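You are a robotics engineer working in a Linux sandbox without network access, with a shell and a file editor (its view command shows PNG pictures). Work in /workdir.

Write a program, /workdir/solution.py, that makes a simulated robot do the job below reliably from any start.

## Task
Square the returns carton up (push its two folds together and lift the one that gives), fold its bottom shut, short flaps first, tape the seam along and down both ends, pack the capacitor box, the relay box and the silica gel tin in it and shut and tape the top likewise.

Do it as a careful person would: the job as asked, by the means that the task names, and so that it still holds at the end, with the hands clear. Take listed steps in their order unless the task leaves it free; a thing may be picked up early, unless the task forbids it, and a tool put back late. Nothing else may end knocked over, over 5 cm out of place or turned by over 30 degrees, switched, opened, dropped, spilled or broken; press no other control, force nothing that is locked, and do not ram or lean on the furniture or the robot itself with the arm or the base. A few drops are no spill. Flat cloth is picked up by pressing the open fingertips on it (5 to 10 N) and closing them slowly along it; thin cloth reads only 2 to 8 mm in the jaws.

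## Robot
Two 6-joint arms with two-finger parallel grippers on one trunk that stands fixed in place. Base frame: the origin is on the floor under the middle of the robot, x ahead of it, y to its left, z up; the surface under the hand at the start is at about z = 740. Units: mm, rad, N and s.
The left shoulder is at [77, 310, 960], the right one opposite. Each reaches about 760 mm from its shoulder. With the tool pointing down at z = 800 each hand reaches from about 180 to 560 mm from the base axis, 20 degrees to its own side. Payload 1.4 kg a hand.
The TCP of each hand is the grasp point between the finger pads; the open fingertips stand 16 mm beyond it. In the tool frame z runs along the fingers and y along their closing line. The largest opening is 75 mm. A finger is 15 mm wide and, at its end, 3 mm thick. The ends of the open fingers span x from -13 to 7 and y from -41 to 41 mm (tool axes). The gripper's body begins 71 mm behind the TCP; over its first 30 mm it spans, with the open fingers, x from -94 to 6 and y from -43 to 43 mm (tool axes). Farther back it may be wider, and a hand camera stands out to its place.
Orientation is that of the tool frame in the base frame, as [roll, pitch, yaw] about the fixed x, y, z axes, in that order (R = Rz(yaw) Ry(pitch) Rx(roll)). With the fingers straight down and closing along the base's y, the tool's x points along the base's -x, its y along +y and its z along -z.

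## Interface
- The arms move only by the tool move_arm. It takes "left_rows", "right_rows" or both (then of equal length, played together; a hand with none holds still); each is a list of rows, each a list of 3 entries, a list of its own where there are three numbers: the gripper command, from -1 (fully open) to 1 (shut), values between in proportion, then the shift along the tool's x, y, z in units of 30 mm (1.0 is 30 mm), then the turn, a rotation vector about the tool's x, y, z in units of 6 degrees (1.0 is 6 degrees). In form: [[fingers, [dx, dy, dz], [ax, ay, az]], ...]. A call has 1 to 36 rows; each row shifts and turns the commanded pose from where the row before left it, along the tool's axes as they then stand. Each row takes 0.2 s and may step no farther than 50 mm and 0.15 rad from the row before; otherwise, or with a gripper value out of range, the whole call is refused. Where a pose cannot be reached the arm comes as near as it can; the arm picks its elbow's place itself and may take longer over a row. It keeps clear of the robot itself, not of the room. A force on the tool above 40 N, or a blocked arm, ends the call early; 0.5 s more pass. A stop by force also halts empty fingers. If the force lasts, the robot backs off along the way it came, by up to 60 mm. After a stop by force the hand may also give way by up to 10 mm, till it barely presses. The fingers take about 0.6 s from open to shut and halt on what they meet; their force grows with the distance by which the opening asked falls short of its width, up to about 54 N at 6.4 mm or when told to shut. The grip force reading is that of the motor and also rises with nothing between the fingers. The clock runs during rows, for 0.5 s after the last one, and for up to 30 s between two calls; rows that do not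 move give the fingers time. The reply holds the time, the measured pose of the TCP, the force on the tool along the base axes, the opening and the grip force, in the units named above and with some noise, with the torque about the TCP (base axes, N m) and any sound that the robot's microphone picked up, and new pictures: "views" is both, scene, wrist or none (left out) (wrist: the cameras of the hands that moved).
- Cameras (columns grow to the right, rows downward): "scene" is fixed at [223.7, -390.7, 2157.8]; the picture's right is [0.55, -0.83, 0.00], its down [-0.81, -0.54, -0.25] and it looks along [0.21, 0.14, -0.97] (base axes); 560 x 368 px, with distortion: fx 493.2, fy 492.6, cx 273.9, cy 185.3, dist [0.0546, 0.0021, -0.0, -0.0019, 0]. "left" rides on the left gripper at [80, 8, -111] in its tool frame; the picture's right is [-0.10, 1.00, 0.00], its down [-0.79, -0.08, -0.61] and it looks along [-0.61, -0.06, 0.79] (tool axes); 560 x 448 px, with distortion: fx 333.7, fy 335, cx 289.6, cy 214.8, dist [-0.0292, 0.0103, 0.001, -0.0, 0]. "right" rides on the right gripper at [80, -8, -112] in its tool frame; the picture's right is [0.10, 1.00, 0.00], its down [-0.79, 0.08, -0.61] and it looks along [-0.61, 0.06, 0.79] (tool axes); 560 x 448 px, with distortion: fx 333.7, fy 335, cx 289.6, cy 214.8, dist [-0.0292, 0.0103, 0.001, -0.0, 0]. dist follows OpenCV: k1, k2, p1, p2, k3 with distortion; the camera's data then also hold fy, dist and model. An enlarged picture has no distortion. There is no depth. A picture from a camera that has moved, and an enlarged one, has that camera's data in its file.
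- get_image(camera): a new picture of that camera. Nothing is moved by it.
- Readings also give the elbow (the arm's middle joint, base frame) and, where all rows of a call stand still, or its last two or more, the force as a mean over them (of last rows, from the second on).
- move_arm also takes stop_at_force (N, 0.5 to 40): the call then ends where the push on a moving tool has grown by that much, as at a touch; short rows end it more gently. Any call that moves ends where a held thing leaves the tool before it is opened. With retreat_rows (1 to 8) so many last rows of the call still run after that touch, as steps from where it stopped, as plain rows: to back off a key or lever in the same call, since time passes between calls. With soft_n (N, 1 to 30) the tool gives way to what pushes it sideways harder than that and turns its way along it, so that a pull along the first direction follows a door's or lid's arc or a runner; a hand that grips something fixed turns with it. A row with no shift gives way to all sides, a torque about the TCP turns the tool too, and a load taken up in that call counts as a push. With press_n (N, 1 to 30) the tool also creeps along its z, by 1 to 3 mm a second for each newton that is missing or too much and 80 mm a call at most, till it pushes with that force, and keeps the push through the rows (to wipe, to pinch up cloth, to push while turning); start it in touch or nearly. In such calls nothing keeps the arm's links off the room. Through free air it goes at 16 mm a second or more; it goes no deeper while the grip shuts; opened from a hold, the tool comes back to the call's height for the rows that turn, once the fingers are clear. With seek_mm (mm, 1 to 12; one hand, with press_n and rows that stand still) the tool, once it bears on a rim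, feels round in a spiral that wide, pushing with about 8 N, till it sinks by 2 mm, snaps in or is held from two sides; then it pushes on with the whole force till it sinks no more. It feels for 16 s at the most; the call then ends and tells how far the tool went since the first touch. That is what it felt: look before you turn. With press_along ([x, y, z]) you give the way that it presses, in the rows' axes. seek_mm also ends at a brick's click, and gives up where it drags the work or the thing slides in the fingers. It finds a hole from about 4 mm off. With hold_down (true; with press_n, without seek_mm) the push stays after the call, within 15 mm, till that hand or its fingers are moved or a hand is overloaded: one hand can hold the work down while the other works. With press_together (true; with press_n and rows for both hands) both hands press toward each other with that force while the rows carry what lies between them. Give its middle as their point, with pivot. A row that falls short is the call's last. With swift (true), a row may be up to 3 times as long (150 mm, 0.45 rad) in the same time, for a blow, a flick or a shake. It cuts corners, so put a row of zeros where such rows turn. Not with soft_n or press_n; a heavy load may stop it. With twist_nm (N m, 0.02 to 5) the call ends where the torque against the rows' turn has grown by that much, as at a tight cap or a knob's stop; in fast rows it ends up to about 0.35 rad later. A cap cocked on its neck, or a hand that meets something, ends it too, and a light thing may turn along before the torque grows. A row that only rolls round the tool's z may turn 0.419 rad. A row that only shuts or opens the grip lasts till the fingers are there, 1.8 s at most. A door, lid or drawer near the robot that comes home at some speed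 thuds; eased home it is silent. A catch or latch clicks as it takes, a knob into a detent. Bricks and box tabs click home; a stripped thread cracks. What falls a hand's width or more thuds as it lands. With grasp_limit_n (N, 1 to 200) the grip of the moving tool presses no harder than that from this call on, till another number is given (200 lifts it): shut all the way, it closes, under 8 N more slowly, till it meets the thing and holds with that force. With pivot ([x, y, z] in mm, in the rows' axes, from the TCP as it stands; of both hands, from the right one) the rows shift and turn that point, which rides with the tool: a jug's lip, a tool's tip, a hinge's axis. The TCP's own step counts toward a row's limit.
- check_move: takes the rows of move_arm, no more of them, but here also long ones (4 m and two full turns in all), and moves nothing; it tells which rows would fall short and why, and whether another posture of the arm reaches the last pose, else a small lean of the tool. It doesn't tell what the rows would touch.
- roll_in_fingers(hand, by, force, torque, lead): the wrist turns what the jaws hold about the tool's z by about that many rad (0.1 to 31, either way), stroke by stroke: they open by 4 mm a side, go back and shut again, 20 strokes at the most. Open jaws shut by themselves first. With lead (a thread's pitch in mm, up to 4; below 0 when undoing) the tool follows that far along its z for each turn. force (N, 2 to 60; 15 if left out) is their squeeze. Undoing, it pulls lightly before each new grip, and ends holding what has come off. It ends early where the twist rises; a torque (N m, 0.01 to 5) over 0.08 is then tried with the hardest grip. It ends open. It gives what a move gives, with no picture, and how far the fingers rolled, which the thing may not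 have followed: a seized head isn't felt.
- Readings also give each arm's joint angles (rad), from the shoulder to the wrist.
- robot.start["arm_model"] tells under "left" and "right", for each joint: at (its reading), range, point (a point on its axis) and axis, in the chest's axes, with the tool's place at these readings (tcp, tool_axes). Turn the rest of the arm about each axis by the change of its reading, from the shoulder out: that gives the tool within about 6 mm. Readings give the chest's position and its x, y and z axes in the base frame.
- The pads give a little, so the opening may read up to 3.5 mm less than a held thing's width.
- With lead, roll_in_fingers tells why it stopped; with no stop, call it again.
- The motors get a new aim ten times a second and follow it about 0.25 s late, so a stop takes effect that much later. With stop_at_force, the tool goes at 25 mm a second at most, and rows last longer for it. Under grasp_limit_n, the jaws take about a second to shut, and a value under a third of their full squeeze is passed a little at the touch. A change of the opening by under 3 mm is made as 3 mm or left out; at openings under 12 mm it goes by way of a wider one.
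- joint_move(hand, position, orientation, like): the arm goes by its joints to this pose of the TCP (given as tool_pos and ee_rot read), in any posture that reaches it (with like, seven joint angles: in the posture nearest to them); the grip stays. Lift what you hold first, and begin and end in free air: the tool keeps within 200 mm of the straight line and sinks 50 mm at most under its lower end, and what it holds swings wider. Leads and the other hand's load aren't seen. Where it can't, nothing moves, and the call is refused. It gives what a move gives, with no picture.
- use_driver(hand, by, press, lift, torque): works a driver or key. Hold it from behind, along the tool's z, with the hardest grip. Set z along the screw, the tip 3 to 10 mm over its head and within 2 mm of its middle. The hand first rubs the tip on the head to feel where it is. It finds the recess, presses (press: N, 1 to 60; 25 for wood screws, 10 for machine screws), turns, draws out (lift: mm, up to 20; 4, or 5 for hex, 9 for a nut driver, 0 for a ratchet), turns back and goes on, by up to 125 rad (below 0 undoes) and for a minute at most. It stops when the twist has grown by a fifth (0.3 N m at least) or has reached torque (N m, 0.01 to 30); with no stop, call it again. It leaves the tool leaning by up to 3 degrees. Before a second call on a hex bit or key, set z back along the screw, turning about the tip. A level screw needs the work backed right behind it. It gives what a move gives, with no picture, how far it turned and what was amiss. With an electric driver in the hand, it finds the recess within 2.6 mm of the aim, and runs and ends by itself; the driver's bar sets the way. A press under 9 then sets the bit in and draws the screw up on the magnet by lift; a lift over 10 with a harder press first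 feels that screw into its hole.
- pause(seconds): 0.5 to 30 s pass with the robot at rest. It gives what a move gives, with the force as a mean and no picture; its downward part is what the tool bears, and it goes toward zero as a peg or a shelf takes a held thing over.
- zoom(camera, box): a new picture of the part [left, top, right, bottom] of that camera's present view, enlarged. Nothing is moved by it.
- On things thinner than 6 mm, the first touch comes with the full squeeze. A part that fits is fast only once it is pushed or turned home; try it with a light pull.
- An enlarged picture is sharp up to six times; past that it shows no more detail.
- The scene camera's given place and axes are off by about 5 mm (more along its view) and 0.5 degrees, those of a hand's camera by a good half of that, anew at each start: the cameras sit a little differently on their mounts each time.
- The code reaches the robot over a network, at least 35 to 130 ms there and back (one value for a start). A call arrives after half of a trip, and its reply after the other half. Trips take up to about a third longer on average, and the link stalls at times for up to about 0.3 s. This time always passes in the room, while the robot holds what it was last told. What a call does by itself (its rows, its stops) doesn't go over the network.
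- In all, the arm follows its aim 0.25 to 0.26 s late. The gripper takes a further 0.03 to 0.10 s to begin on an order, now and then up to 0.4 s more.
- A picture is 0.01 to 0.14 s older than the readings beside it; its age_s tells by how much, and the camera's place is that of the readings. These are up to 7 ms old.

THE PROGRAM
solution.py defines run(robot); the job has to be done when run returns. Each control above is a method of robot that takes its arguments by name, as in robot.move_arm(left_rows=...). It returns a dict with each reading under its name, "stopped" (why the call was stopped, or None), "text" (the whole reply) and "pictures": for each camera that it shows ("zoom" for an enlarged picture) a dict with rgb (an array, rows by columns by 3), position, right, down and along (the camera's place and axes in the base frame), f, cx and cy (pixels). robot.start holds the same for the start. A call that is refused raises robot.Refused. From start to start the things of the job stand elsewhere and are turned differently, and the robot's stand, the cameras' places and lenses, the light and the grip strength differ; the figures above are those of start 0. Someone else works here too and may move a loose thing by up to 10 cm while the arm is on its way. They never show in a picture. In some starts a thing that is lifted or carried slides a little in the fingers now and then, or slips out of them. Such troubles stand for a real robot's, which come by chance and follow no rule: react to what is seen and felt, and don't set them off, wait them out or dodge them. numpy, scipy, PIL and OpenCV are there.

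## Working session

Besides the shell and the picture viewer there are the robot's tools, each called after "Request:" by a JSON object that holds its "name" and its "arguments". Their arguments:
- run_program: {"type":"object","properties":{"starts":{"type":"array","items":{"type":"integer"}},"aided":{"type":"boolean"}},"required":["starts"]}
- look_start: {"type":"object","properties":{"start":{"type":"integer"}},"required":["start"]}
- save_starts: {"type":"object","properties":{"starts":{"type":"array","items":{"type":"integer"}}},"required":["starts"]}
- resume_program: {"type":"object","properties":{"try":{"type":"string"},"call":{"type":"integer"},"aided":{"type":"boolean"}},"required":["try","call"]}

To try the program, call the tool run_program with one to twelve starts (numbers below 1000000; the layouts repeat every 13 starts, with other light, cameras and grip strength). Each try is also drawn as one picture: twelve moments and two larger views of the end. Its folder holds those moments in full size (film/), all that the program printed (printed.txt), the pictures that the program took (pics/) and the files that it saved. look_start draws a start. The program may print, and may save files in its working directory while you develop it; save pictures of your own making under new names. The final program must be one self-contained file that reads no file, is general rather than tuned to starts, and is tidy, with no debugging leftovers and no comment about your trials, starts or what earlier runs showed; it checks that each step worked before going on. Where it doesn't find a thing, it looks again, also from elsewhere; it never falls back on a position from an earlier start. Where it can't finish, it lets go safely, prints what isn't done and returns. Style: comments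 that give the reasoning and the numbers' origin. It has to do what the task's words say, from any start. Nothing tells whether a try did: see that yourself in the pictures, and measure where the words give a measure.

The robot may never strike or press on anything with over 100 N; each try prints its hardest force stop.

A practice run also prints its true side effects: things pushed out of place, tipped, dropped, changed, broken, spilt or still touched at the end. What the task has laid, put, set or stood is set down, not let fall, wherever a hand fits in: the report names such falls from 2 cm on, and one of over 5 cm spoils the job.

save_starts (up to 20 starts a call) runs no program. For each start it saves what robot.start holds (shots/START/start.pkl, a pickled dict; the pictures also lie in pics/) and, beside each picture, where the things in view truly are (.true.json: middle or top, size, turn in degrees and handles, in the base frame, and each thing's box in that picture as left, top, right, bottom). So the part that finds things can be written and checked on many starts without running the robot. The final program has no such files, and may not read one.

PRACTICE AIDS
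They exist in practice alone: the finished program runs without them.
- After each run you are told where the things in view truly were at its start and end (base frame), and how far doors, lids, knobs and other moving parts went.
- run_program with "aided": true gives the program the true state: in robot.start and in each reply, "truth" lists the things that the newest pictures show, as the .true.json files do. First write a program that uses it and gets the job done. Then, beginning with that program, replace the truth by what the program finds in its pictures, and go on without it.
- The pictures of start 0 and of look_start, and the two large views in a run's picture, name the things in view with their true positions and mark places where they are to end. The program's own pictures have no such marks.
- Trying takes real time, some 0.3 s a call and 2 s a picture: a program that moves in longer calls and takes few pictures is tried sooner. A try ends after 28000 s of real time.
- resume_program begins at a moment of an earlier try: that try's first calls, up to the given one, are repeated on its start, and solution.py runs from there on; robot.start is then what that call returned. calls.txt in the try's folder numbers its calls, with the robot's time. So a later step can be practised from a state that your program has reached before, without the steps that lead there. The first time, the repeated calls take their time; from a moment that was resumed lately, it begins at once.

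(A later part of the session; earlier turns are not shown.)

```bash
cd /workdir; cat src/c_things.py src/h_taping.py
```

```text
# ----------------------------------------------------------------------------- the things
NEAR, RIGHT, FAR, LEFT = range(4)  # the carton's sides, as seen from the robot at a yaw of 0
OPEN, SHUT = (0, 0, 0, 0), (90, 90, 90, 90)
CIRCLE = turn(Z, np.arange(32) * np.pi / 16) @ X


def frame_of(y, z):
    return np.c_[np.cross(y, z), y, z]


def corners(centre, half, R):
    return centre + (np.array(list(itertools.product((-1, 1), repeat=3))) * half) @ R.T


class Carton:
    """The carton, resting on the table with the middle of its walls over (x, y). Its creases
    are 240 and 170 mm apart, its walls 100 mm high, its flaps 85 mm long, its board 4 mm thick.
    At a yaw of 0 its long walls run from left to right (u). pitch: 0 lying with the end to be
    worked on toward the robot, 90 with that end up. skew: the angle between its walls, 2 when
    flat. flaps, under: how far the flaps of that end and of the other one are folded in."""

    def __init__(self, x, y, yaw, pitch=90.0, skew=90.0, flaps=OPEN, under=OPEN):
        skew = min(max(skew, 2), 178)
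        self.state = dict(x=x, y=y, yaw=yaw, pitch=pitch, skew=skew, flaps=flaps, under=under)
        self.__dict__.update(self.state)
        self.u = turn(Z, yaw * DEG) @ -Y
        self.v = np.cross(Z, self.u)
        self.frame = np.c_[self.u, self.v, Z]
        self.axes = turn(self.u, -pitch * DEG) @ np.c_[self.u, Z, -self.v]
        long, short = 120 * self.u, 85 * self.axes @ vec(np.cos(skew * DEG), np.sin(skew * DEG), 0)
        self.creases = np.array([-long - short, long - short, long + short, short - long])
        self.middle = vec(x, y, 0)
        self.middle[2] = TABLE_Z - self.outline()[..., 2].min()

    def but(self, **changes):
        return Carton(**{**self.state, **changes})

    def moved(self, **by):
        return self.but(**{name: self.state[name] + change for name, change in by.items()})

    def off(self, other):
        """How far it is from another pose, with a degree of yaw counted as 4 mm."""
        return np.linalg.norm([self.x - other.x, self.y - other.y, 4 * wrap(self.yaw - other.yaw)])

    def way_to(self, goal, count):
        by = {name: goal.state[name] - self.state[name] for name in ("x", "y", "yaw", "skew")}
        return [self.moved(**{name: t * change for name, change in by.items()}) for t in np.linspace(0, 1, count)]

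    def at(self, u, v, height):
        return vec(self.x, self.y, TABLE_Z + height) + u * self.u + v * self.v

    def flap(self, side, angle=None, end=1):
        """The middle of a flap's hinge, half of that hinge as a vector, the direction from the
        hinge to the flap's free edge, and the normal in which the flap moves as it folds in."""
        a, b = self.creases[side], self.creases[(side + 1) % 4]
        angle = ((self.flaps if end > 0 else self.under)[side] if angle is None else angle) * DEG
        up, inward = end * self.axes[:, 2], np.cross(self.axes[:, 2], unit(b - a))
        # The short flaps hinge one thickness lower, so as to lie under the long ones.
        hinge = self.middle + (a + b) / 2 + (47 if side % 2 else 51) * up - 2 * inward
        return (hinge, (b - a) / 2, np.cos(angle) * up + np.sin(angle) * inward,
                np.cos(angle) * inward - np.sin(angle) * up)

    def flap_box(self, side, end=1):
        hinge, half, out, normal = self.flap(side, end=end)
        return box(hinge + 42.5 * out, (2 * np.linalg.norm(half), 4, 85), frame_of(normal, out))

    def boxes(self, without=None):
        """Walls and flaps as boxes; `without` leaves out that side's flap of the working end."""
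        boxes = [self.flap_box(side, end) for side in range(4) for end in (1, -1) if (side, end) != (without, 1)]
        for side in range(4):
            hinge, half, up, inward = self.flap(side, 0)
            boxes.append(box(hinge - up * ((hinge - self.middle) @ up), (2 * np.linalg.norm(half) + 8, 4, 100), frame_of(inward, up)))
        return boxes

    def outline(self):
        return np.array([corners(*b) for b in self.boxes()])

    def well(self):
        """All that is not inside the open carton, up to the height of its flaps."""
        height = self.top() + 83
        return [box(self.at(218 * u, 183 * v, height / 2), (600 - 400 * abs(u), 600 - 400 * abs(v), height), self.frame)
                for u, v in ((1, 0), (-1, 0), (0, 1), (0, -1))]

    def rim(self):
        """Points all over its walls and flaps, some 30 mm apart."""
        flaps = [self.flap(side, end=end) for side in range(4) for end in (1, -1)]
        along = np.linspace(-1, 1, 8)[:, None]
        return np.vstack([hinge + along * half + reach * out for hinge, half, out, _ in flaps for reach in (-25, 0, 30, 60, 85)])

    def top(self):
        """The height of the long flaps' outer faces above the table, once they are shut."""
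        return self.middle[2] - TABLE_Z + 53

    def pinch(self, side, along, slant, flip, askew=0.0, back=0.0):
        """The pose of jaws that hold a flap 64 mm from its hinge and `along` from its middle.
        The fingers point at the hinge, turned by `slant` within the flap's plane and by `askew`
        out of it. `back` draws them off the flap: over its free edge, or over its side if they lie along it."""
        hinge, half, out, _ = self.flap(side)
        aim, normal = self.flap(side, self.flaps[side] + askew)[2:]
        sideways = unit(half) * np.sin(slant * DEG)
        z = sideways - aim * np.cos(slant * DEG)
        away = out - 0.6 * sideways if abs(slant) < 70 else -z
        return hinge + 64 * out + along * unit(half) + back * away, frame_of(flip * normal, z)

    def bent(self, side, angle):
        return self.but(flaps=tuple(angle if i == side else a for i, a in enumerate(self.flaps)))


class Good:
    """One of the things to be packed, by the middle of its top face and its yaw."""
    SIZES = {"capacitor box": vec(110, 54, 42), "relay box": vec(100, 48, 36), "silica gel tin": vec(52, 52, 47)}

    def __init__(self, name, top, yaw):
        self.name, self.top, self.yaw, self.size = name, top, yaw, self.SIZES[name]
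        self.round = self.size[0] == self.size[1]

    def moved(self, x=0.0, y=0.0, yaw=0.0):
        return Good(self.name, self.top + vec(x, y, 0), self.yaw + yaw)

    def boxes(self):
        return [box(self.top - Z * self.size[2] / 2, self.size, turn(Z, self.yaw * DEG))]

    def pose(self, hold, up=0.0):
        """The hand's pose for a hold (heading, lean, side), with the fingertips 24 mm below the top."""
        heading, lean, side = hold
        return self.top + (up - 8) * Z, down(self.yaw + heading, lean, side)

    def balls(self, hold):
        """The good in the tool's frame, once it is held."""
        middles = np.outer((-1, 0, 1), X) * (self.size[0] - self.size[1]) / 2 + (8 - self.size[2] / 2) * Z
        return np.c_[middles @ down(0, hold[1]), [30] * 3]

    def rim(self):
        """Points round the top face, from its middle, and their outward normals, side by side."""
        if self.round:
            return 25.6 * CIRCLE, CIRCLE
        axes, along = turn(Z, self.yaw * DEG), np.linspace(-0.85, 0.85, 8)[:, None]
        sides = [(X, Y), (Y, -X), (-X, -Y), (-Y, X)]
        points = np.vstack([(normal + along * way) * self.size / 2 for normal, way in sides])
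        return points @ axes.T, np.repeat([normal for normal, _ in sides], 8, 0) @ axes.T


class Gun:
    """The tape gun. In its own frame x runs from the handle to the head and z is up as it lies
    on its side; the sizes were measured in the pictures."""
    HUB, HANDLE, ROLLER = vec(33, 11, 27), vec(-90, -17, 0), vec(139, -49, 0)
    BALLS = vec([-138, -17, 0, 20], [-100, -17, 0, 20], [105, -30, 0, 28], [139, -49, 0, 26],
                *[[33 + 30 * x, 11 + 30 * y, 0, 29] for x, y, _ in CIRCLE[::4]])

    def __init__(self, x, y, yaw, up=0.0):
        self.x, self.y, self.yaw = x, y, yaw
        self.centre, self.axes = vec(x, y, TABLE_Z + 29 + up), turn(Z, yaw * DEG)

    def moved(self, x=0.0, y=0.0, yaw=0.0, up=0.0):
        return Gun(self.x + x, self.y + y, self.yaw + yaw, up)

    def way_to(self, goal):
        return [self.moved(t * (goal.x - self.x), t * (goal.y - self.y), t * wrap(goal.yaw - self.yaw)) for t in np.linspace(0, 1, 7)]

    def boxes(self):
        parts = ((33, 11, 0), (108, 108, 58)), ((120, -35, 0), (65, 55, 58)), (self.HANDLE, (130, 21, 29))
        return [box(self.centre + self.axes @ middle, size, self.axes) for middle, size in parts]

    def outline(self):
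        """Its red parts: the hub of the roll and the handle."""
        return [self.centre + (self.HUB + 36 * CIRCLE) @ self.axes.T, corners(*self.boxes()[2])]

    def pose(self, grasp, up=0.0):
        return self.centre + self.axes @ grasp.at + up * Z, self.axes @ grasp.axes


class Grasp:
    """The hand on the gun's handle, in the gun's frame. The fingers are tilted toward the head,
    and to the side; facing is 1 with the hand's camera toward the head, and -1 the other way round."""

    def __init__(self, tilt, facing, side=0.0):
        self.at = vec(-62, -17, -2)
        self.axes = turn(X, -side * DEG) @ frame_of(-facing * Y, turn(Y, -tilt * DEG) @ -Z)

    def in_tool(self, points):
        return (points - self.at) @ self.axes

    def balls(self):
        return np.c_[self.in_tool(Gun.BALLS[:, :3]), Gun.BALLS[:, 3]]


class Taping(Bench):
    """Handles the tape gun."""

    def take_gun(self, grasp):
        arms = self.arms
        arms.travel({"right": self.gun.pose(grasp, 70)}, self.boxes(), {"right": -0.6})
        view = self.eyes.from_hand("right")
        # The camera looks along the gun at a slant, so that its height has to be fitted too.
        gun, misfit = fit_outline(view, red_mask(view), self.gun, dict(x=4, y=4, yaw=2, up=3))
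        self.expect(misfit < 0.45 and np.linalg.norm(gun.centre - self.gun.centre) < 45, "the tape gun is not where it was")
        self.gun = gun = gun.moved(up=np.clip(gun.centre[2] - TABLE_Z - 31, -2, 8))
        self.gun_home = self.gun_home or gun
        arms.move({"right": gun.pose(grasp, 50)}, step=15)
        self.expect(arms.move({"right": gun.pose(grasp, 10)}, step=5, stop_at_force=14) or MOCK, "a finger came down on the tape gun")
        arms.move({"right": gun.pose(grasp)}, step=5)
        arms.fingers({"right": 1}, 4, grasp_limit_n=200)
        self.held["right"], arms.load["right"] = (gun, grasp), grasp.balls()
        arms.move({"right": gun.pose(grasp, 28)}, step=8)
        self.mind_gun()

    def mind_gun(self):
        self.expect(17 < self.arms.width("right") < 27, "the tape gun is not in the hand")  # its handle is 21 mm thick

    def put_gun(self, gun, grasp):
        arms = self.arms
        arms.move({"right": gun.pose(grasp, -3)}, step=5)
        arms.fingers({"right": -0.6})
        del self.held["right"]
        arms.load["right"], self.gun = NOTHING, gun
        arms.move({"right": gun.pose(grasp, 70)})

    def carry_gun(self, goal):
        """Moves the gun to a goal, lying on its side and just clear of the table. Where one grasp
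        does not reach all the way, as after a slip, the gun is set down and taken anew."""
        options = vec(*itertools.product(range(-45, 46, 15), (-1, 1), range(-20, 21, 10)))
        grasps = [Grasp(*option) for option in options]
        for _ in range(5):
            gun = self.gun
            if np.linalg.norm(goal.centre - gun.centre) < 25 and abs(wrap(goal.yaw - gun.yaw)) < 10:
                return
            way = gun.way_to(goal)
            rooms = [self.arms.room("right", *stack(place.pose(grasp, up) for grasp in grasps), self.table.tall + self.carton.boxes()
                                    + place.boxes()[:2], -0.6) for place in way for up in (0, 70)]
            rooms = np.minimum.accumulate(rooms)[1::2].clip(max=12)
            # The hand's camera sees the gun best when the fingers lean toward its head.
            worth = (rooms > 0) * np.arange(len(way))[:, None] * 10 + rooms - np.abs(options - vec(25, -1, 0)) @ vec(0.05, 1, 0.2)
            last, best = np.unravel_index(worth.argmax(), worth.shape)
            print("   grip", options[best], last, rooms[last, best])
            self.expect(last, "the tape gun is out of reach")
            self.take_gun(grasps[best])
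            self.arms.move(*[{"right": place.pose(grasps[best], 28)} for place in self.gun.way_to(way[last])], step=15)
            self.mind_gun()
            self.put_gun(way[last], grasps[best])

    def return_gun(self):
        home = self.gun_home
        self.carry_gun(home)
        self.find_gun()
        print("      home", home.centre, home.yaw, self.gun.centre, self.gun.yaw)
        self.expect(np.linalg.norm(home.centre - self.gun.centre) < 32 and abs(wrap(home.yaw - self.gun.yaw)) < 15,
                    "the tape gun is not back in its place")

    def tape(self):
        """The left hand presses the long flaps shut, astride the seam, while the right one tapes."""
        arms = self.arms
        self.bring(TAPE_SPOTS)
        self.carry_gun(GUN_READY)
        carton = self.carton

        def astride(lean):
            return [tip("left", down(carton.yaw - 90, lean), carton.at(-35, 0, carton.top() + height), -force * Z)
                    for height, force in ((85, 0), (45, 0), (20, 6), (5, 16), (2, 20))]

        above, *pressing = astride(arms.easiest("left", (44, 50, 56, 62), astride, [], -1, 5))
        arms.travel({"left": above}, self.boxes(), {"left": -1})
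        self.expect(self.still_there(), "the carton has been moved")
        arms.move(*[{"left": pose} for pose in pressing[:-1]], step=6)
        arms.grip["left"] = -0.25  # nearer to the seam, the fingertips have more leverage
        arms.move({"left": pressing[-1]}, step=3, settle=2)
        height = arms.point("left")[2] - TABLE_Z - carton.top()
        self.expect(MOCK or -8 < height < 17 and self.still_there(), "the flaps do not go flat")
        self.take_gun(TAPING)
        # A strip that has gone astray is covered by the next, laid a little to one side.
        self.roll_tape(carton.but(flaps=SHUT), (0, 6, -6)[self.trial % 3], 0.5 * self.trial)
        self.carton = carton.but(flaps=SHUT)
        seam = seam_taped(self.look(), self.carton).mean()
        tails = [self.eyes.tail(hand, self.carton, self.boxes()) for hand in HANDS]
        print("      taped", seam, tails)
        # A full tail is 60 mm long. Those of the top run into those of the bottom.
        if not MOCK and (seam < 0.95 or min(tails) < (90 if carton.under == SHUT else 50)):
            self.carton = self.carton.but(flaps=carton.flaps)
            raise Trouble("the tape does not cover the seam and both ends")

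    def roll_tape(self, carton, aside, harder):
        """Draws the roller up the right end, along the seam and down the left end. Places are those
        of the roller's axis, from the middle of the carton's top: it has a radius of 12 mm."""
        arms = self.arms
        roller, top = TAPING.in_tool(Gun.ROLLER), carton.at(0, 0, carton.top())
        weights = (TAPING.in_tool(vec(15, -8, 0)), 4), (vec(-44, 0, -70), 4)  # the gun and the hand
        error = vec(0, 0, 0)  # where the roller is read to be, less where it is on the carton
        trim = vec(0, 0, 0)  # what the command needs beyond that

        def pose(u, height, swing, force=0 * X):
            R = carton.frame @ turn(Y, -swing * DEG) @ np.c_[-Z, X, -Y] @ TAPING.axes
            return place("right", R, roller, top + carton.frame @ (vec(u, 0, height) + error + trim), carton.frame @ force, weights)

        def read():
            return (arms.point("right", roller) - top) @ carton.frame

        def go(*stations, step=8):
            """Gives by how much the roller falls short of the last station."""
            arms.move(*[{"right": pose(*station)} for station in stations], step=step, settle=2)
            self.mind_gun()
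            u, height = stations[-1][:2]
            short = vec(u, 0, height) + error - read()
            print("      ", np.round(stations[-1][:3]), "short", short.round(), "F", (arms.force("right") @ carton.frame + 4.5 * Z).round(), "trim", trim.round(), "err", error.round(), arms.sounds.count("rip"))
            return short

        def roll(normal, newtons, *stations, pull=1.2):
            """Along one face. The soft wrist trails and strays, which is made up for as it goes."""
            for station in stations:
                short = go((*station, -newtons * normal + pull * np.cross(normal, Y)))
                self.expect(MOCK or abs(short @ normal) < 28 and np.abs(short).max() < 40, "the roller has lost its way on the carton")
                trim[:] = np.clip(trim + vec(0.5, 0.8, 0.5) * (short - normal * (normal @ short)), -25, 25)
                error[:] -= 0.7 * normal * (normal @ short) * (not MOCK)

        def beside(lean):
            return [tip("left", down(carton.yaw - 90, lean, -30), carton.at(-75, 66, carton.top() + height), -force * Z)
                    for height, force in ((55, 0), (10, 5), (0, 17))]

        pressing = beside(arms.easiest("left", (38, 45, 52, 59), beside, [], 1, 5))
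        arms.travel({"right": pose(172, -62, -8)}, self.others() + carton.boxes())
        short = go((172, -64, -8))
        error[1] = aside - short[1] - self.eyes.off_seam(carton, arms.point("right", roller))
        self.expect(abs(error[1]) < 30, "the tape gun has turned in the fingers")
        trim += short
        free = trim.copy()
        go((146, -64, -8))
        # The tape sticks from some 4 N on, and is then heard to rip off the roll.
        # Much more than that would push the carton from under the left hand.
        for newtons in vec(4.7, 5.7, 6.7) + harder:
            roll(X, newtons, (136, -64, -8), (136, -62, -8), pull=0)
            arms.sounds = []
            roll(X, newtons, (136, -50, -8), (136, -38, -8), (136, -26, -8))
            if "rip" in arms.sounds or MOCK:
                break
        roll(X, newtons, (136, -14, -8), (136, -3, -8))
        trim[::2] = free[::2]
        go((134, 8, -6, -3 * X), (126, 20, -3, -1.5 * X), (110, 22, 0, -1.2 * X))
        roll(Z, 3, (110, 12, 2))
        roll(Z, 5, (110, 12, 2), *[(u, 12, 8) for u in (90, 68, 46, 25)])
        roll(Z, 5, (25, 12, 8), pull=-0.5)
        # The tape now holds the flaps, and the left hand can leave the seam. Should the carton
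        # shift meanwhile, the roller goes with it.
        before = read()
        arms.move({"left": arms.shifted("left", 70 * Z)}, step=10)
        arms.fingers({"left": 1})
        arms.move(*[{"left": pose} for pose in pressing], step=10, settle=2)
        error[:2] += (read() - before)[:2]
        roll(Z, 5, *[(u, 12, np.interp(u, (-112, 0), (52, 12))) for u in (0, -25, -50, -72, -94, -112)])
        # The roller drops off the far edge when its axis is 4 to 14 mm beyond, which tells where that edge is.
        for u in range(-126, -190, -9):
            edge = read()[0]
            if go((u, 12, 52, -5 * Z - 1.2 * X))[2] > 9:
                break
        error[0], trim[::2] = edge + 129, free[::2]
        go((-150, -6, 52, -1.2 * Z), (-142, -8, 52, -1.2 * Z))
        roll(-X, 4.4 + harder, *[(-136, height, 52) for height in (-8, -10, -22, -34)])
        roll(-X, 5.2 + harder, *[(-136, height, 52) for height in (-46, -58, -66)])
        # Drawn away by some 10 cm, the tape snaps.
        trim[:] = free
        go((-170, -58, 45), (-215, -25, 32), (-205, 50, 22), step=12)
        arms.move({"left": pressing[0]}, step=10)
        self.eyes.make_way(carton.outline(), self.others() + carton.boxes(), ["left"])
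        go((-120, 75, 22), (40, 70, 12), (190, 45, 12), step=25)
        arms.travel({"right": self.gun.pose(TAPING, 28)}, self.others() + carton.boxes())
        self.mind_gun()
        self.put_gun(self.gun, TAPING)
```

```bash
cd /workdir; cat src/d_pictures.py
```

```text
# ----------------------------------------------------------------------------- pictures
class View:
    """A picture, freed of distortion, with its camera."""

    def __init__(self, picture, cast=vec(0, 0, 0)):
        self.position = vec(*picture["position"])
        self.axes = np.c_[picture["right"], picture["down"], picture["along"]]
        self.K = vec([picture["f"], 0, picture["cx"]], [0, picture.get("fy", picture["f"]), picture["cy"]], [0, 0, 1])
        self.rgb = np.ascontiguousarray(picture["rgb"])
        if "dist" in picture:
            self.rgb = cv2.undistort(self.rgb, self.K, vec(*picture["dist"]))
        self.size, self.cast = vec(*self.rgb.shape[1::-1]), cast.astype(np.float32)
        self.hidden = np.zeros(self.rgb.shape[:2], bool)  # where the arms are in the way

    def pixels(self, points):
        p = (points - self.position) @ self.axes @ self.K.T
        return p[..., :2] / np.maximum(p[..., 2:], 1.0)

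    def sees(self, points):
        p = self.pixels(points)
        column, row = np.moveaxis(np.clip(p, 0, self.size - 1).astype(int), -1, 0)
        return ((p >= 0) & (p <= self.size - 1)).all(-1) & ~self.hidden[row, column]

    def on_level(self, pixels, z):
        """Where the rays through these pixels meet the level z."""
        rays = np.concatenate([pixels, np.ones_like(pixels[..., :1])], -1) @ np.linalg.inv(self.K).T @ self.axes.T
        return self.position + rays * (z - self.position[2]) / rays[..., 2:]

    def sample(self, image, points):
        p = self.pixels(points).astype(np.float32)
        return cv2.remap(image.astype(np.float32), p[..., 0], p[..., 1], cv2.INTER_LINEAR)

    def tones(self, blur=0.8):
        """log(red / green), log(blue / green), log(green). A colour cast only shifts these."""
        light = np.log(cv2.GaussianBlur(self.rgb.astype(np.float32), (0, 0), blur) + 4)
        return np.dstack([light[..., 0] - light[..., 1], light[..., 2] - light[..., 1], light[..., 1]]) - self.cast

    def drawn(self, solids, balls=((), ())):
        """Where convex solids (given by their corners) and balls lie in the picture."""
        mask = np.zeros(self.rgb.shape[:2], np.uint8)
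        for points in solids:
            hull = cv2.convexHull(np.int32(np.clip(self.pixels(points), -9000, 9000) * 16))
            cv2.fillConvexPoly(mask, hull, 1, shift=4)
        for centre, radius in zip(*balls):
            depth = (centre - self.position) @ self.axes[:, 2]
            if depth > 2 * radius:
                cv2.circle(mask, np.int32(self.pixels(centre)).tolist(), int(radius * self.K[0, 0] / depth), 1, -1)
        return mask


def grid(xs, ys, z=TABLE_Z):
    return np.stack(np.meshgrid(xs, ys, [z], indexing="ij"), -1)[:, :, 0]


def opened(mask, size):
    disc = cv2.getStructuringElement(cv2.MORPH_ELLIPSE, (size, size))
    return cv2.morphologyEx(mask.astype(np.uint8), cv2.MORPH_OPEN, disc) > 0


def blobs(mask, least):
    """The connected parts of a mask that have at least so many pixels, the largest first."""
    count, labels, stats, _ = cv2.connectedComponentsWithStats(mask.astype(np.uint8))
    areas = stats[:, cv2.CC_STAT_AREA]
    return [labels == i for i in np.argsort(-areas) if i and areas[i] >= least]


# The table as far as the arms work on it, in cells of 4 mm.
CELL = 4.0
MAP = grid(np.arange(140, 820, CELL), np.arange(-800, 500, CELL))
# The tones of the carton's board in a picture whose greys are neutral.
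CARD_TONE = vec(0.17, -0.40, 0.0)


def colour_cast(view):
    """What has to be taken from a camera's tones to make greys neutral. The carton is the only
    large tan thing on the table in front of the robot, so it serves as the reference."""
    places = grid(np.arange(200, 640, CELL), np.arange(-480, 150, CELL))
    tones = view.sample(view.tones(), places)[view.sees(places)]
    red, blue, light = tones.T
    card = (red - blue > 0.3) & (blue < -0.1) & (red > -0.15) & (red < 0.6) & (light > 4.4)
    if card.sum() < 500:
        raise Trouble("no carton in sight")
    for _ in range(3):
        card = (np.abs(tones - np.median(tones[card], 0)) < vec(0.1, 0.1, 0.4)).all(-1)
    return np.median(tones[card], 0) - CARD_TONE


def colours(view):
    """Masks of the tan board and of the orange tape."""
    red, blue, _ = np.moveaxis(view.tones(), -1, 0)
    scarlet = (red > 0.2) & (blue > -0.45 * red - 0.08)
    orange = (red > 0.15) & (blue < -0.68) & (red < -0.62 * blue)
    return (red > 0.01) & (blue < -0.2) & ~scarlet & ~orange, orange


def board_mask(view):
    """The carton's board, with any tape on it."""
    return np.logical_or(*colours(view))


def red_mask(view):
    """The gun's red in a hand's picture, where strong light bleaches it to a pale pink."""
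    red, blue, light = np.moveaxis(view.tones(), -1, 0)
    return (red > np.interp(light, (5.0, 5.4), (0.22, 0.05))) & (blue > -0.45 * red - 0.06)


def best_of(cost, steps, rounds=2):
    """The offsets, in the order of `steps`, that a simplex search finds to cost least."""
    best = np.zeros(len(steps))
    for scale in 0.3 ** np.arange(rounds):
        simplex = best + np.vstack([0 * best, scale * np.eye(len(steps))])
        best = minimize(lambda x: cost(x * steps), best, method="Nelder-Mead",
                        options=dict(initial_simplex=simplex, xatol=0.03, fatol=np.inf, maxfev=50 * len(steps))).x
    return best * steps


def fit_outline(view, mask, guess, steps):
    """Changes a thing's pose, by the named steps, until its outline covers a mask. Gives the
    thing and its misfit: the area where the two differ, as a share of its own."""
    votes = np.where(view.hidden, 0, np.where(mask, 1, -1)).astype(np.float32)

    def shape(by):
        return guess.moved(**dict(zip(steps, by)))

    def cost(by):
        return -cv2.sumElems(cv2.bitwise_and(votes, votes, mask=view.drawn(shape(by).outline())))[0]

    thing = shape(best_of(cost, vec(*steps.values())))
    inside = view.drawn(thing.outline()) > 0
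    near = cv2.dilate(inside.astype(np.uint8), np.ones((41, 41))) > 0
    wrong = (inside & (votes < 0)).sum() + (near & ~inside & (votes > 0)).sum()
    return thing, (wrong + 1) / ((inside & (votes > 0)).sum() + 1)


def card_patch(view, height):
    """The places, on a level so high above the table, of the largest patch of board."""
    patches = blobs(opened((view.sample(board_mask(view), MAP + height * Z) > 0.5) & (MAP[..., 0] < 760), 7), 800)
    if not patches:
        raise Trouble("the carton is not in sight")
    return MAP[patches[0]]


def guess_flat(view):
    (x, y), (width, length), angle = cv2.minAreaRect(card_patch(view, 10)[:, :2].astype(np.float32))
    return Carton(x, y, wrap(angle + 90 * (width > length), 180), pitch=0, skew=2)


def slot_side(view, flat):
    """The flat carton with its yaw the right way round. The slots between the upper flaps show
    as dark lines 35 mm from the middle, on the side of the short wall."""
    light = view.tones()[..., 2]

    def depth(carton):
        lines = carton.at(0, 0, 12) + grid(np.arange(-47, -23.0), np.r_[-125:-60:4, 60:125:4], 0) @ [carton.u, carton.v, Z]
        profile = np.median(view.sample(light, lines), 1)
        return np.median(profile) - profile.min()

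    return max(flat, flat.but(yaw=wrap(flat.yaw + 180)), key=depth)


def flap_angle(view, carton, side):
    """How far a flap is folded in, or 0 if by under 20 degrees. In its middle, its lit
    face ends in a strong edge against the shaded inside of the carton."""
    angles = np.arange(20, 91, 2)
    flaps = [carton.flap(side, angle) for angle in angles]
    edges = np.array([hinge + 85 * out + np.arange(-26, 27, 4)[:, None] * unit(half) for hinge, half, out, _ in flaps])
    face, beyond = (view.sample(view.tones(), edges + by * carton.flap(side, 0)[3]) for by in (-5, 5))
    red, blue, light = np.median(face, 1).T
    step = np.median(np.abs(face - beyond).max(-1), 1) * ((red - blue > 0.3) & (light > -0.6))
    print("      folded", side, step.max().round(1), angles[step.argmax()])
    return int(angles[step > 0.7 * step.max()].mean()) if step.max() > 0.33 else 0


def tape_along(view, places):
    """For each row of places, 120 mm across a seam, whether the 48 mm tape lies there. In light
    and in shade it is redder than the board, by 0.75 and more in log(red / blue)."""
    red, blue, _ = np.moveaxis(view.sample(view.tones(), places), -1, 0)
    board = np.median((red - blue)[:, np.r_[:25, -25:0]])
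    print("      tape", round(board, 2), np.sort(red - blue, 1)[::10, -36].round(1))
    return (red - blue > board + 0.42).sum(1) > 35


def seam_taped(view, carton):
    """For each millimetre along the middle of the carton's upper face, whether there is tape."""
    return tape_along(view, carton.at(0, 0, 106 + 83 * (carton.under == OPEN or carton.pitch < 90))
                      + grid(np.arange(-108.0, 108), np.arange(-60.0, 60), 0) @ carton.frame.T)


def pitch_of(view, carton):
    """Which way up the carton is once its bottom is taped; its outline is much the same each way.
    It shows the tape, a wall that is evenly lit, or its shaded inside."""
    if seam_taped(view, carton.but(pitch=-90)).mean() > 0.5:
        return -90
    face = carton.at(0, -30 * (carton.pitch == 0), 183) + grid(np.arange(-100.0, 101, 4), np.arange(-64.0, 65, 4), 0) @ carton.frame.T
    low, high = np.percentile(view.sample(view.tones()[..., 2], face), (8, 92))
    print("      face", round(low, 2), round(high, 2))
    return 0 if low > -0.35 and high - low < 0.25 else 90


def fingertip_error(view, p, R):
    """From where shut fingertips are seen to where the hand's pose puts them: one vector, or none."""
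    read = p + R @ FINGERTIP
    places = read + grid(np.arange(-55.0, 55), np.arange(-55.0, 55), 0)
    red, blue, light = np.moveaxis(view.sample(view.tones(2), places), -1, 0)
    # The fingers are a dark grey, tinted a little by the carton. An opening of 7 mm drops its slots.
    dark = blobs(opened((np.hypot(red, blue) < 0.3) & (light < -0.4), 7), 100)
    if not dark:
        return []
    # They form a wedge, and its point lies farthest along the line from the middle of its base.
    way = unit(read - view.on_level(view.pixels(p + R @ vec(-40, 0, -62)), read[2]))
    along = places[dark[0]] @ way
    end = places[dark[0]][along > along.max() - 4].mean(0) + way
    DEBUG(view, end, read)
    return [read - end]


def find_gun(view):
    """The gun, or None. Its hub is the thickest red thing, its handle the red next to that."""
    places = grid(np.arange(150, 760, CELL), np.arange(-860, -250, CELL), TABLE_Z + 50)
    red = opened((view.sample(red_mask(view), places) > 0.5) & view.sees(places), 3)
    red = cv2.morphologyEx(red.astype(np.uint8), cv2.MORPH_CLOSE, np.ones((3, 3))) > 0
    thickness = CELL * cv2.distanceTransform(red.astype(np.uint8), cv2.DIST_L2, 5)
    hub = places[np.unravel_index(thickness.argmax(), red.shape)]
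    handle = red & (np.abs(np.linalg.norm(places - hub, axis=-1) - 130) < 75)
    if thickness.max() < 22 or handle.sum() < 50:
        return None
    yaw = (np.arctan2(*(hub - places[handle].mean(0))[1::-1]) - np.arctan2(*(Gun.HUB - Gun.HANDLE)[1::-1])) / DEG
    guess = Gun(*(hub - turn(Z, yaw * DEG) @ Gun.HUB)[:2], wrap(yaw))
    gun, misfit = fit_outline(view, red_mask(view), guess, dict(x=5, y=5, yaw=4))
    return gun if misfit < 0.4 else None


def match_rim(view, guess, reach, cell, spin=10, near=False):
    """Looks for a good within `reach` and `spin` of a guess: an edge all round its top face, with the
    right colour just inside. From near by, the foot of each side that is in sight counts too, and its
    distance and tilt are fitted. Gives the best match and its score, from 0 to 1."""
    span = np.arange(-reach - 110, reach + 110, cell)
    places = guess.top + grid(span, span, 0)
    scale = view.K[0, 0] / np.linalg.norm(guess.top - view.position)
    tones = view.sample(view.tones(max(0.6, 0.7 * cell * scale)), places)
    seen = view.sees(places)
    red, blue, light = np.moveaxis(tones, -1, 0)
    grey = np.clip(1.8 - np.hypot(red, blue) / 0.16, 0, 1)
    # The white box is brighter than what is round it, unless that too is bleached (5.55 is full scale).
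    usual = min(np.median(light[seen]) if seen.any() else 0, 5.1 - view.cast[2])
    colour = {"relay box": np.clip((blue - red - 0.12) / 0.2, 0, 1), "silica gel tin": grey,
              "capacitor box": grey * np.clip((light - usual) / 0.3, 0, 1)}
    colour = (colour[guess.name] * seen).astype(np.float32)
    slopes = np.stack(np.gradient(tones, axis=(0, 1)), -1) * seen[..., None, None]
    tensor = np.einsum("ijca,ijcb->ijab", slopes, slopes)[..., [0, 0, 1], [0, 1, 1]]
    # Strong slopes count no more than clear ones.
    tensor = (tensor / (tensor[..., :1] + tensor[..., 2:] + 0.03 ** 2)).astype(np.float32)

    def at(image, points):
        rays = points - view.position
        cells = np.float32((view.position + rays * (guess.top[2] - view.position[2]) / rays[..., 2:] - places[0, 0]) / cell)
        return cv2.remap(image, cells[..., 1], cells[..., 0], cv2.INTER_LINEAR)

    def edges(points, normals):
        nx, ny, _ = normals.T
        return np.einsum("ijk,kj->ij", at(tensor, points), [nx * nx, 2 * nx * ny, ny * ny]) ** 2

    toward = unit(view.position - guess.top)
    across = unit(np.cross(Z, toward))

    def scores(tops, yaw, nearer, pitch, roll):
        points, normals = guess.moved(yaw=yaw).rim()
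        R = turn(across, pitch * DEG) @ turn(np.cross(across, Z), roll * DEG)
        points = tops[:, None] + nearer * toward + points @ R.T
        sides = edges(points, normals).reshape(-1, 4, 8).mean(-1)
        score = (0.7 * sides.mean(1) + 0.3 * sides.min(1)) * (0.25 + 0.75 * at(colour, points - 3 * normals).mean(1))
        facing = normals @ toward > 0.3
        if near and facing.any():
            score *= 0.7 + 0.3 * edges(points[:, facing] - guess.size[2] * R @ Z, normals[facing]).mean(1)
        return score - (nearer / 150) ** 2 - (pitch ** 2 + roll ** 2) / 70 ** 2

    # Only the places with most of the right colour round them are tried.
    likely = cv2.blur(colour, (int(60 / cell),) * 2) + 1e-3 * seen - 2 * (np.abs(places - guess.top).max(-1) > reach)
    tops = places.reshape(-1, 3)[np.argsort(-likely, None)[:min(8000, int(2 * reach / cell) ** 2)]]
    found = []
    for nearer, pitch in itertools.product((-14, 0, 14), (-7, 0, 7)) if near else [(0, 0)]:
        yaws = [0] if guess.round else range(-spin, spin + 1, 4)
        rough = np.array([scores(tops, yaw, nearer, pitch, 0) for yaw in yaws])
        i, j = np.unravel_index(rough.argmax(), rough.shape)
        start = vec(*tops[j, :2], yaws[i], nearer, pitch, 0)

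        def cost(by):
            x, y, *others = start + by
            return -scores(vec([x, y, guess.top[2]]), *others)[0]

        by = best_of(cost, vec(cell, cell, 2, 5 * near, 3 * near, 3 * near))
        x, y, yaw, nearer = (start + by)[:4]
        found.append((Good(guess.name, vec(x, y, guess.top[2]) + nearer * toward, guess.yaw + yaw), -cost(by)))
    return max(found, key=lambda match: match[1])


class Table:
    """Where the table's mat is bare, and what stands up behind the work."""

    def __init__(self, view, carton):
        self.bare = np.ones(MAP.shape[:2], bool)  # until it is seen not to be
        self.edge = 0
        self.update(view, carton)
        # The near edge: the first row of the map that is mostly mat.
        counts = (self.bare & view.sees(MAP)).sum(1)
        self.edge = np.argmax(counts > 0.6 * np.percentile(counts, 80))
        self.near = min(MAP[self.edge, 0, 0], 370)
        # What reaches in from behind (the leaflet on its stand) may be as tall as that, 280 mm.
        self.tall = []
        for part in blobs(self.update(view, carton) & (MAP[..., 0] > 560) & (np.abs(MAP[..., 1] + 285) < 415), 300):
            if part[-3:].any():
                middle, size, angle = cv2.minAreaRect(MAP[part][:, :2].astype(np.float32))
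                self.tall.append(box((*middle, TABLE_Z + 140), (*size, 280), turn(Z, angle * DEG)))

    def update(self, view, carton):
        """Takes in what a picture shows beside the carton. Gives the places that are taken."""
        red, blue, light = np.moveaxis(view.sample(view.tones(1.5), MAP), -1, 0)
        behind = view.sample(view.drawn([carton.outline().reshape(-1, 3)]) | view.hidden, MAP) > 0
        seen = view.sees(MAP) & ~(cv2.dilate(behind.astype(np.uint8), np.ones((7, 7))) > 0)
        # The mat is green, though glare may bleach it nearly white.
        green = (red + blue < np.interp(light, (-0.3, -0.1), (-0.15, -0.06))) & (red < 0.04) & (blue < -0.03)
        self.bare[seen] = green[seen]
        taken = ~self.bare
        taken[:self.edge] = False
        taken = np.any([np.zeros_like(taken), *blobs(opened(taken, 6), 80)], 0)
        outside, inside = (cv2.distanceTransform(m.astype(np.uint8), cv2.DIST_L2, 5) for m in (~taken, taken))
        self.gaps = CELL * (outside - inside)
        return taken

    def gap(self, points):
        """The distance from these places to the nearest that was not bare (below 0 inside those)."""
        cells = np.round((points[..., :2] - MAP[0, 0, :2]) / CELL).astype(int)
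        i, j = np.moveaxis(np.clip(cells, 0, np.array(self.gaps.shape) - 1), -1, 0)
        return self.gaps[i, j]
```

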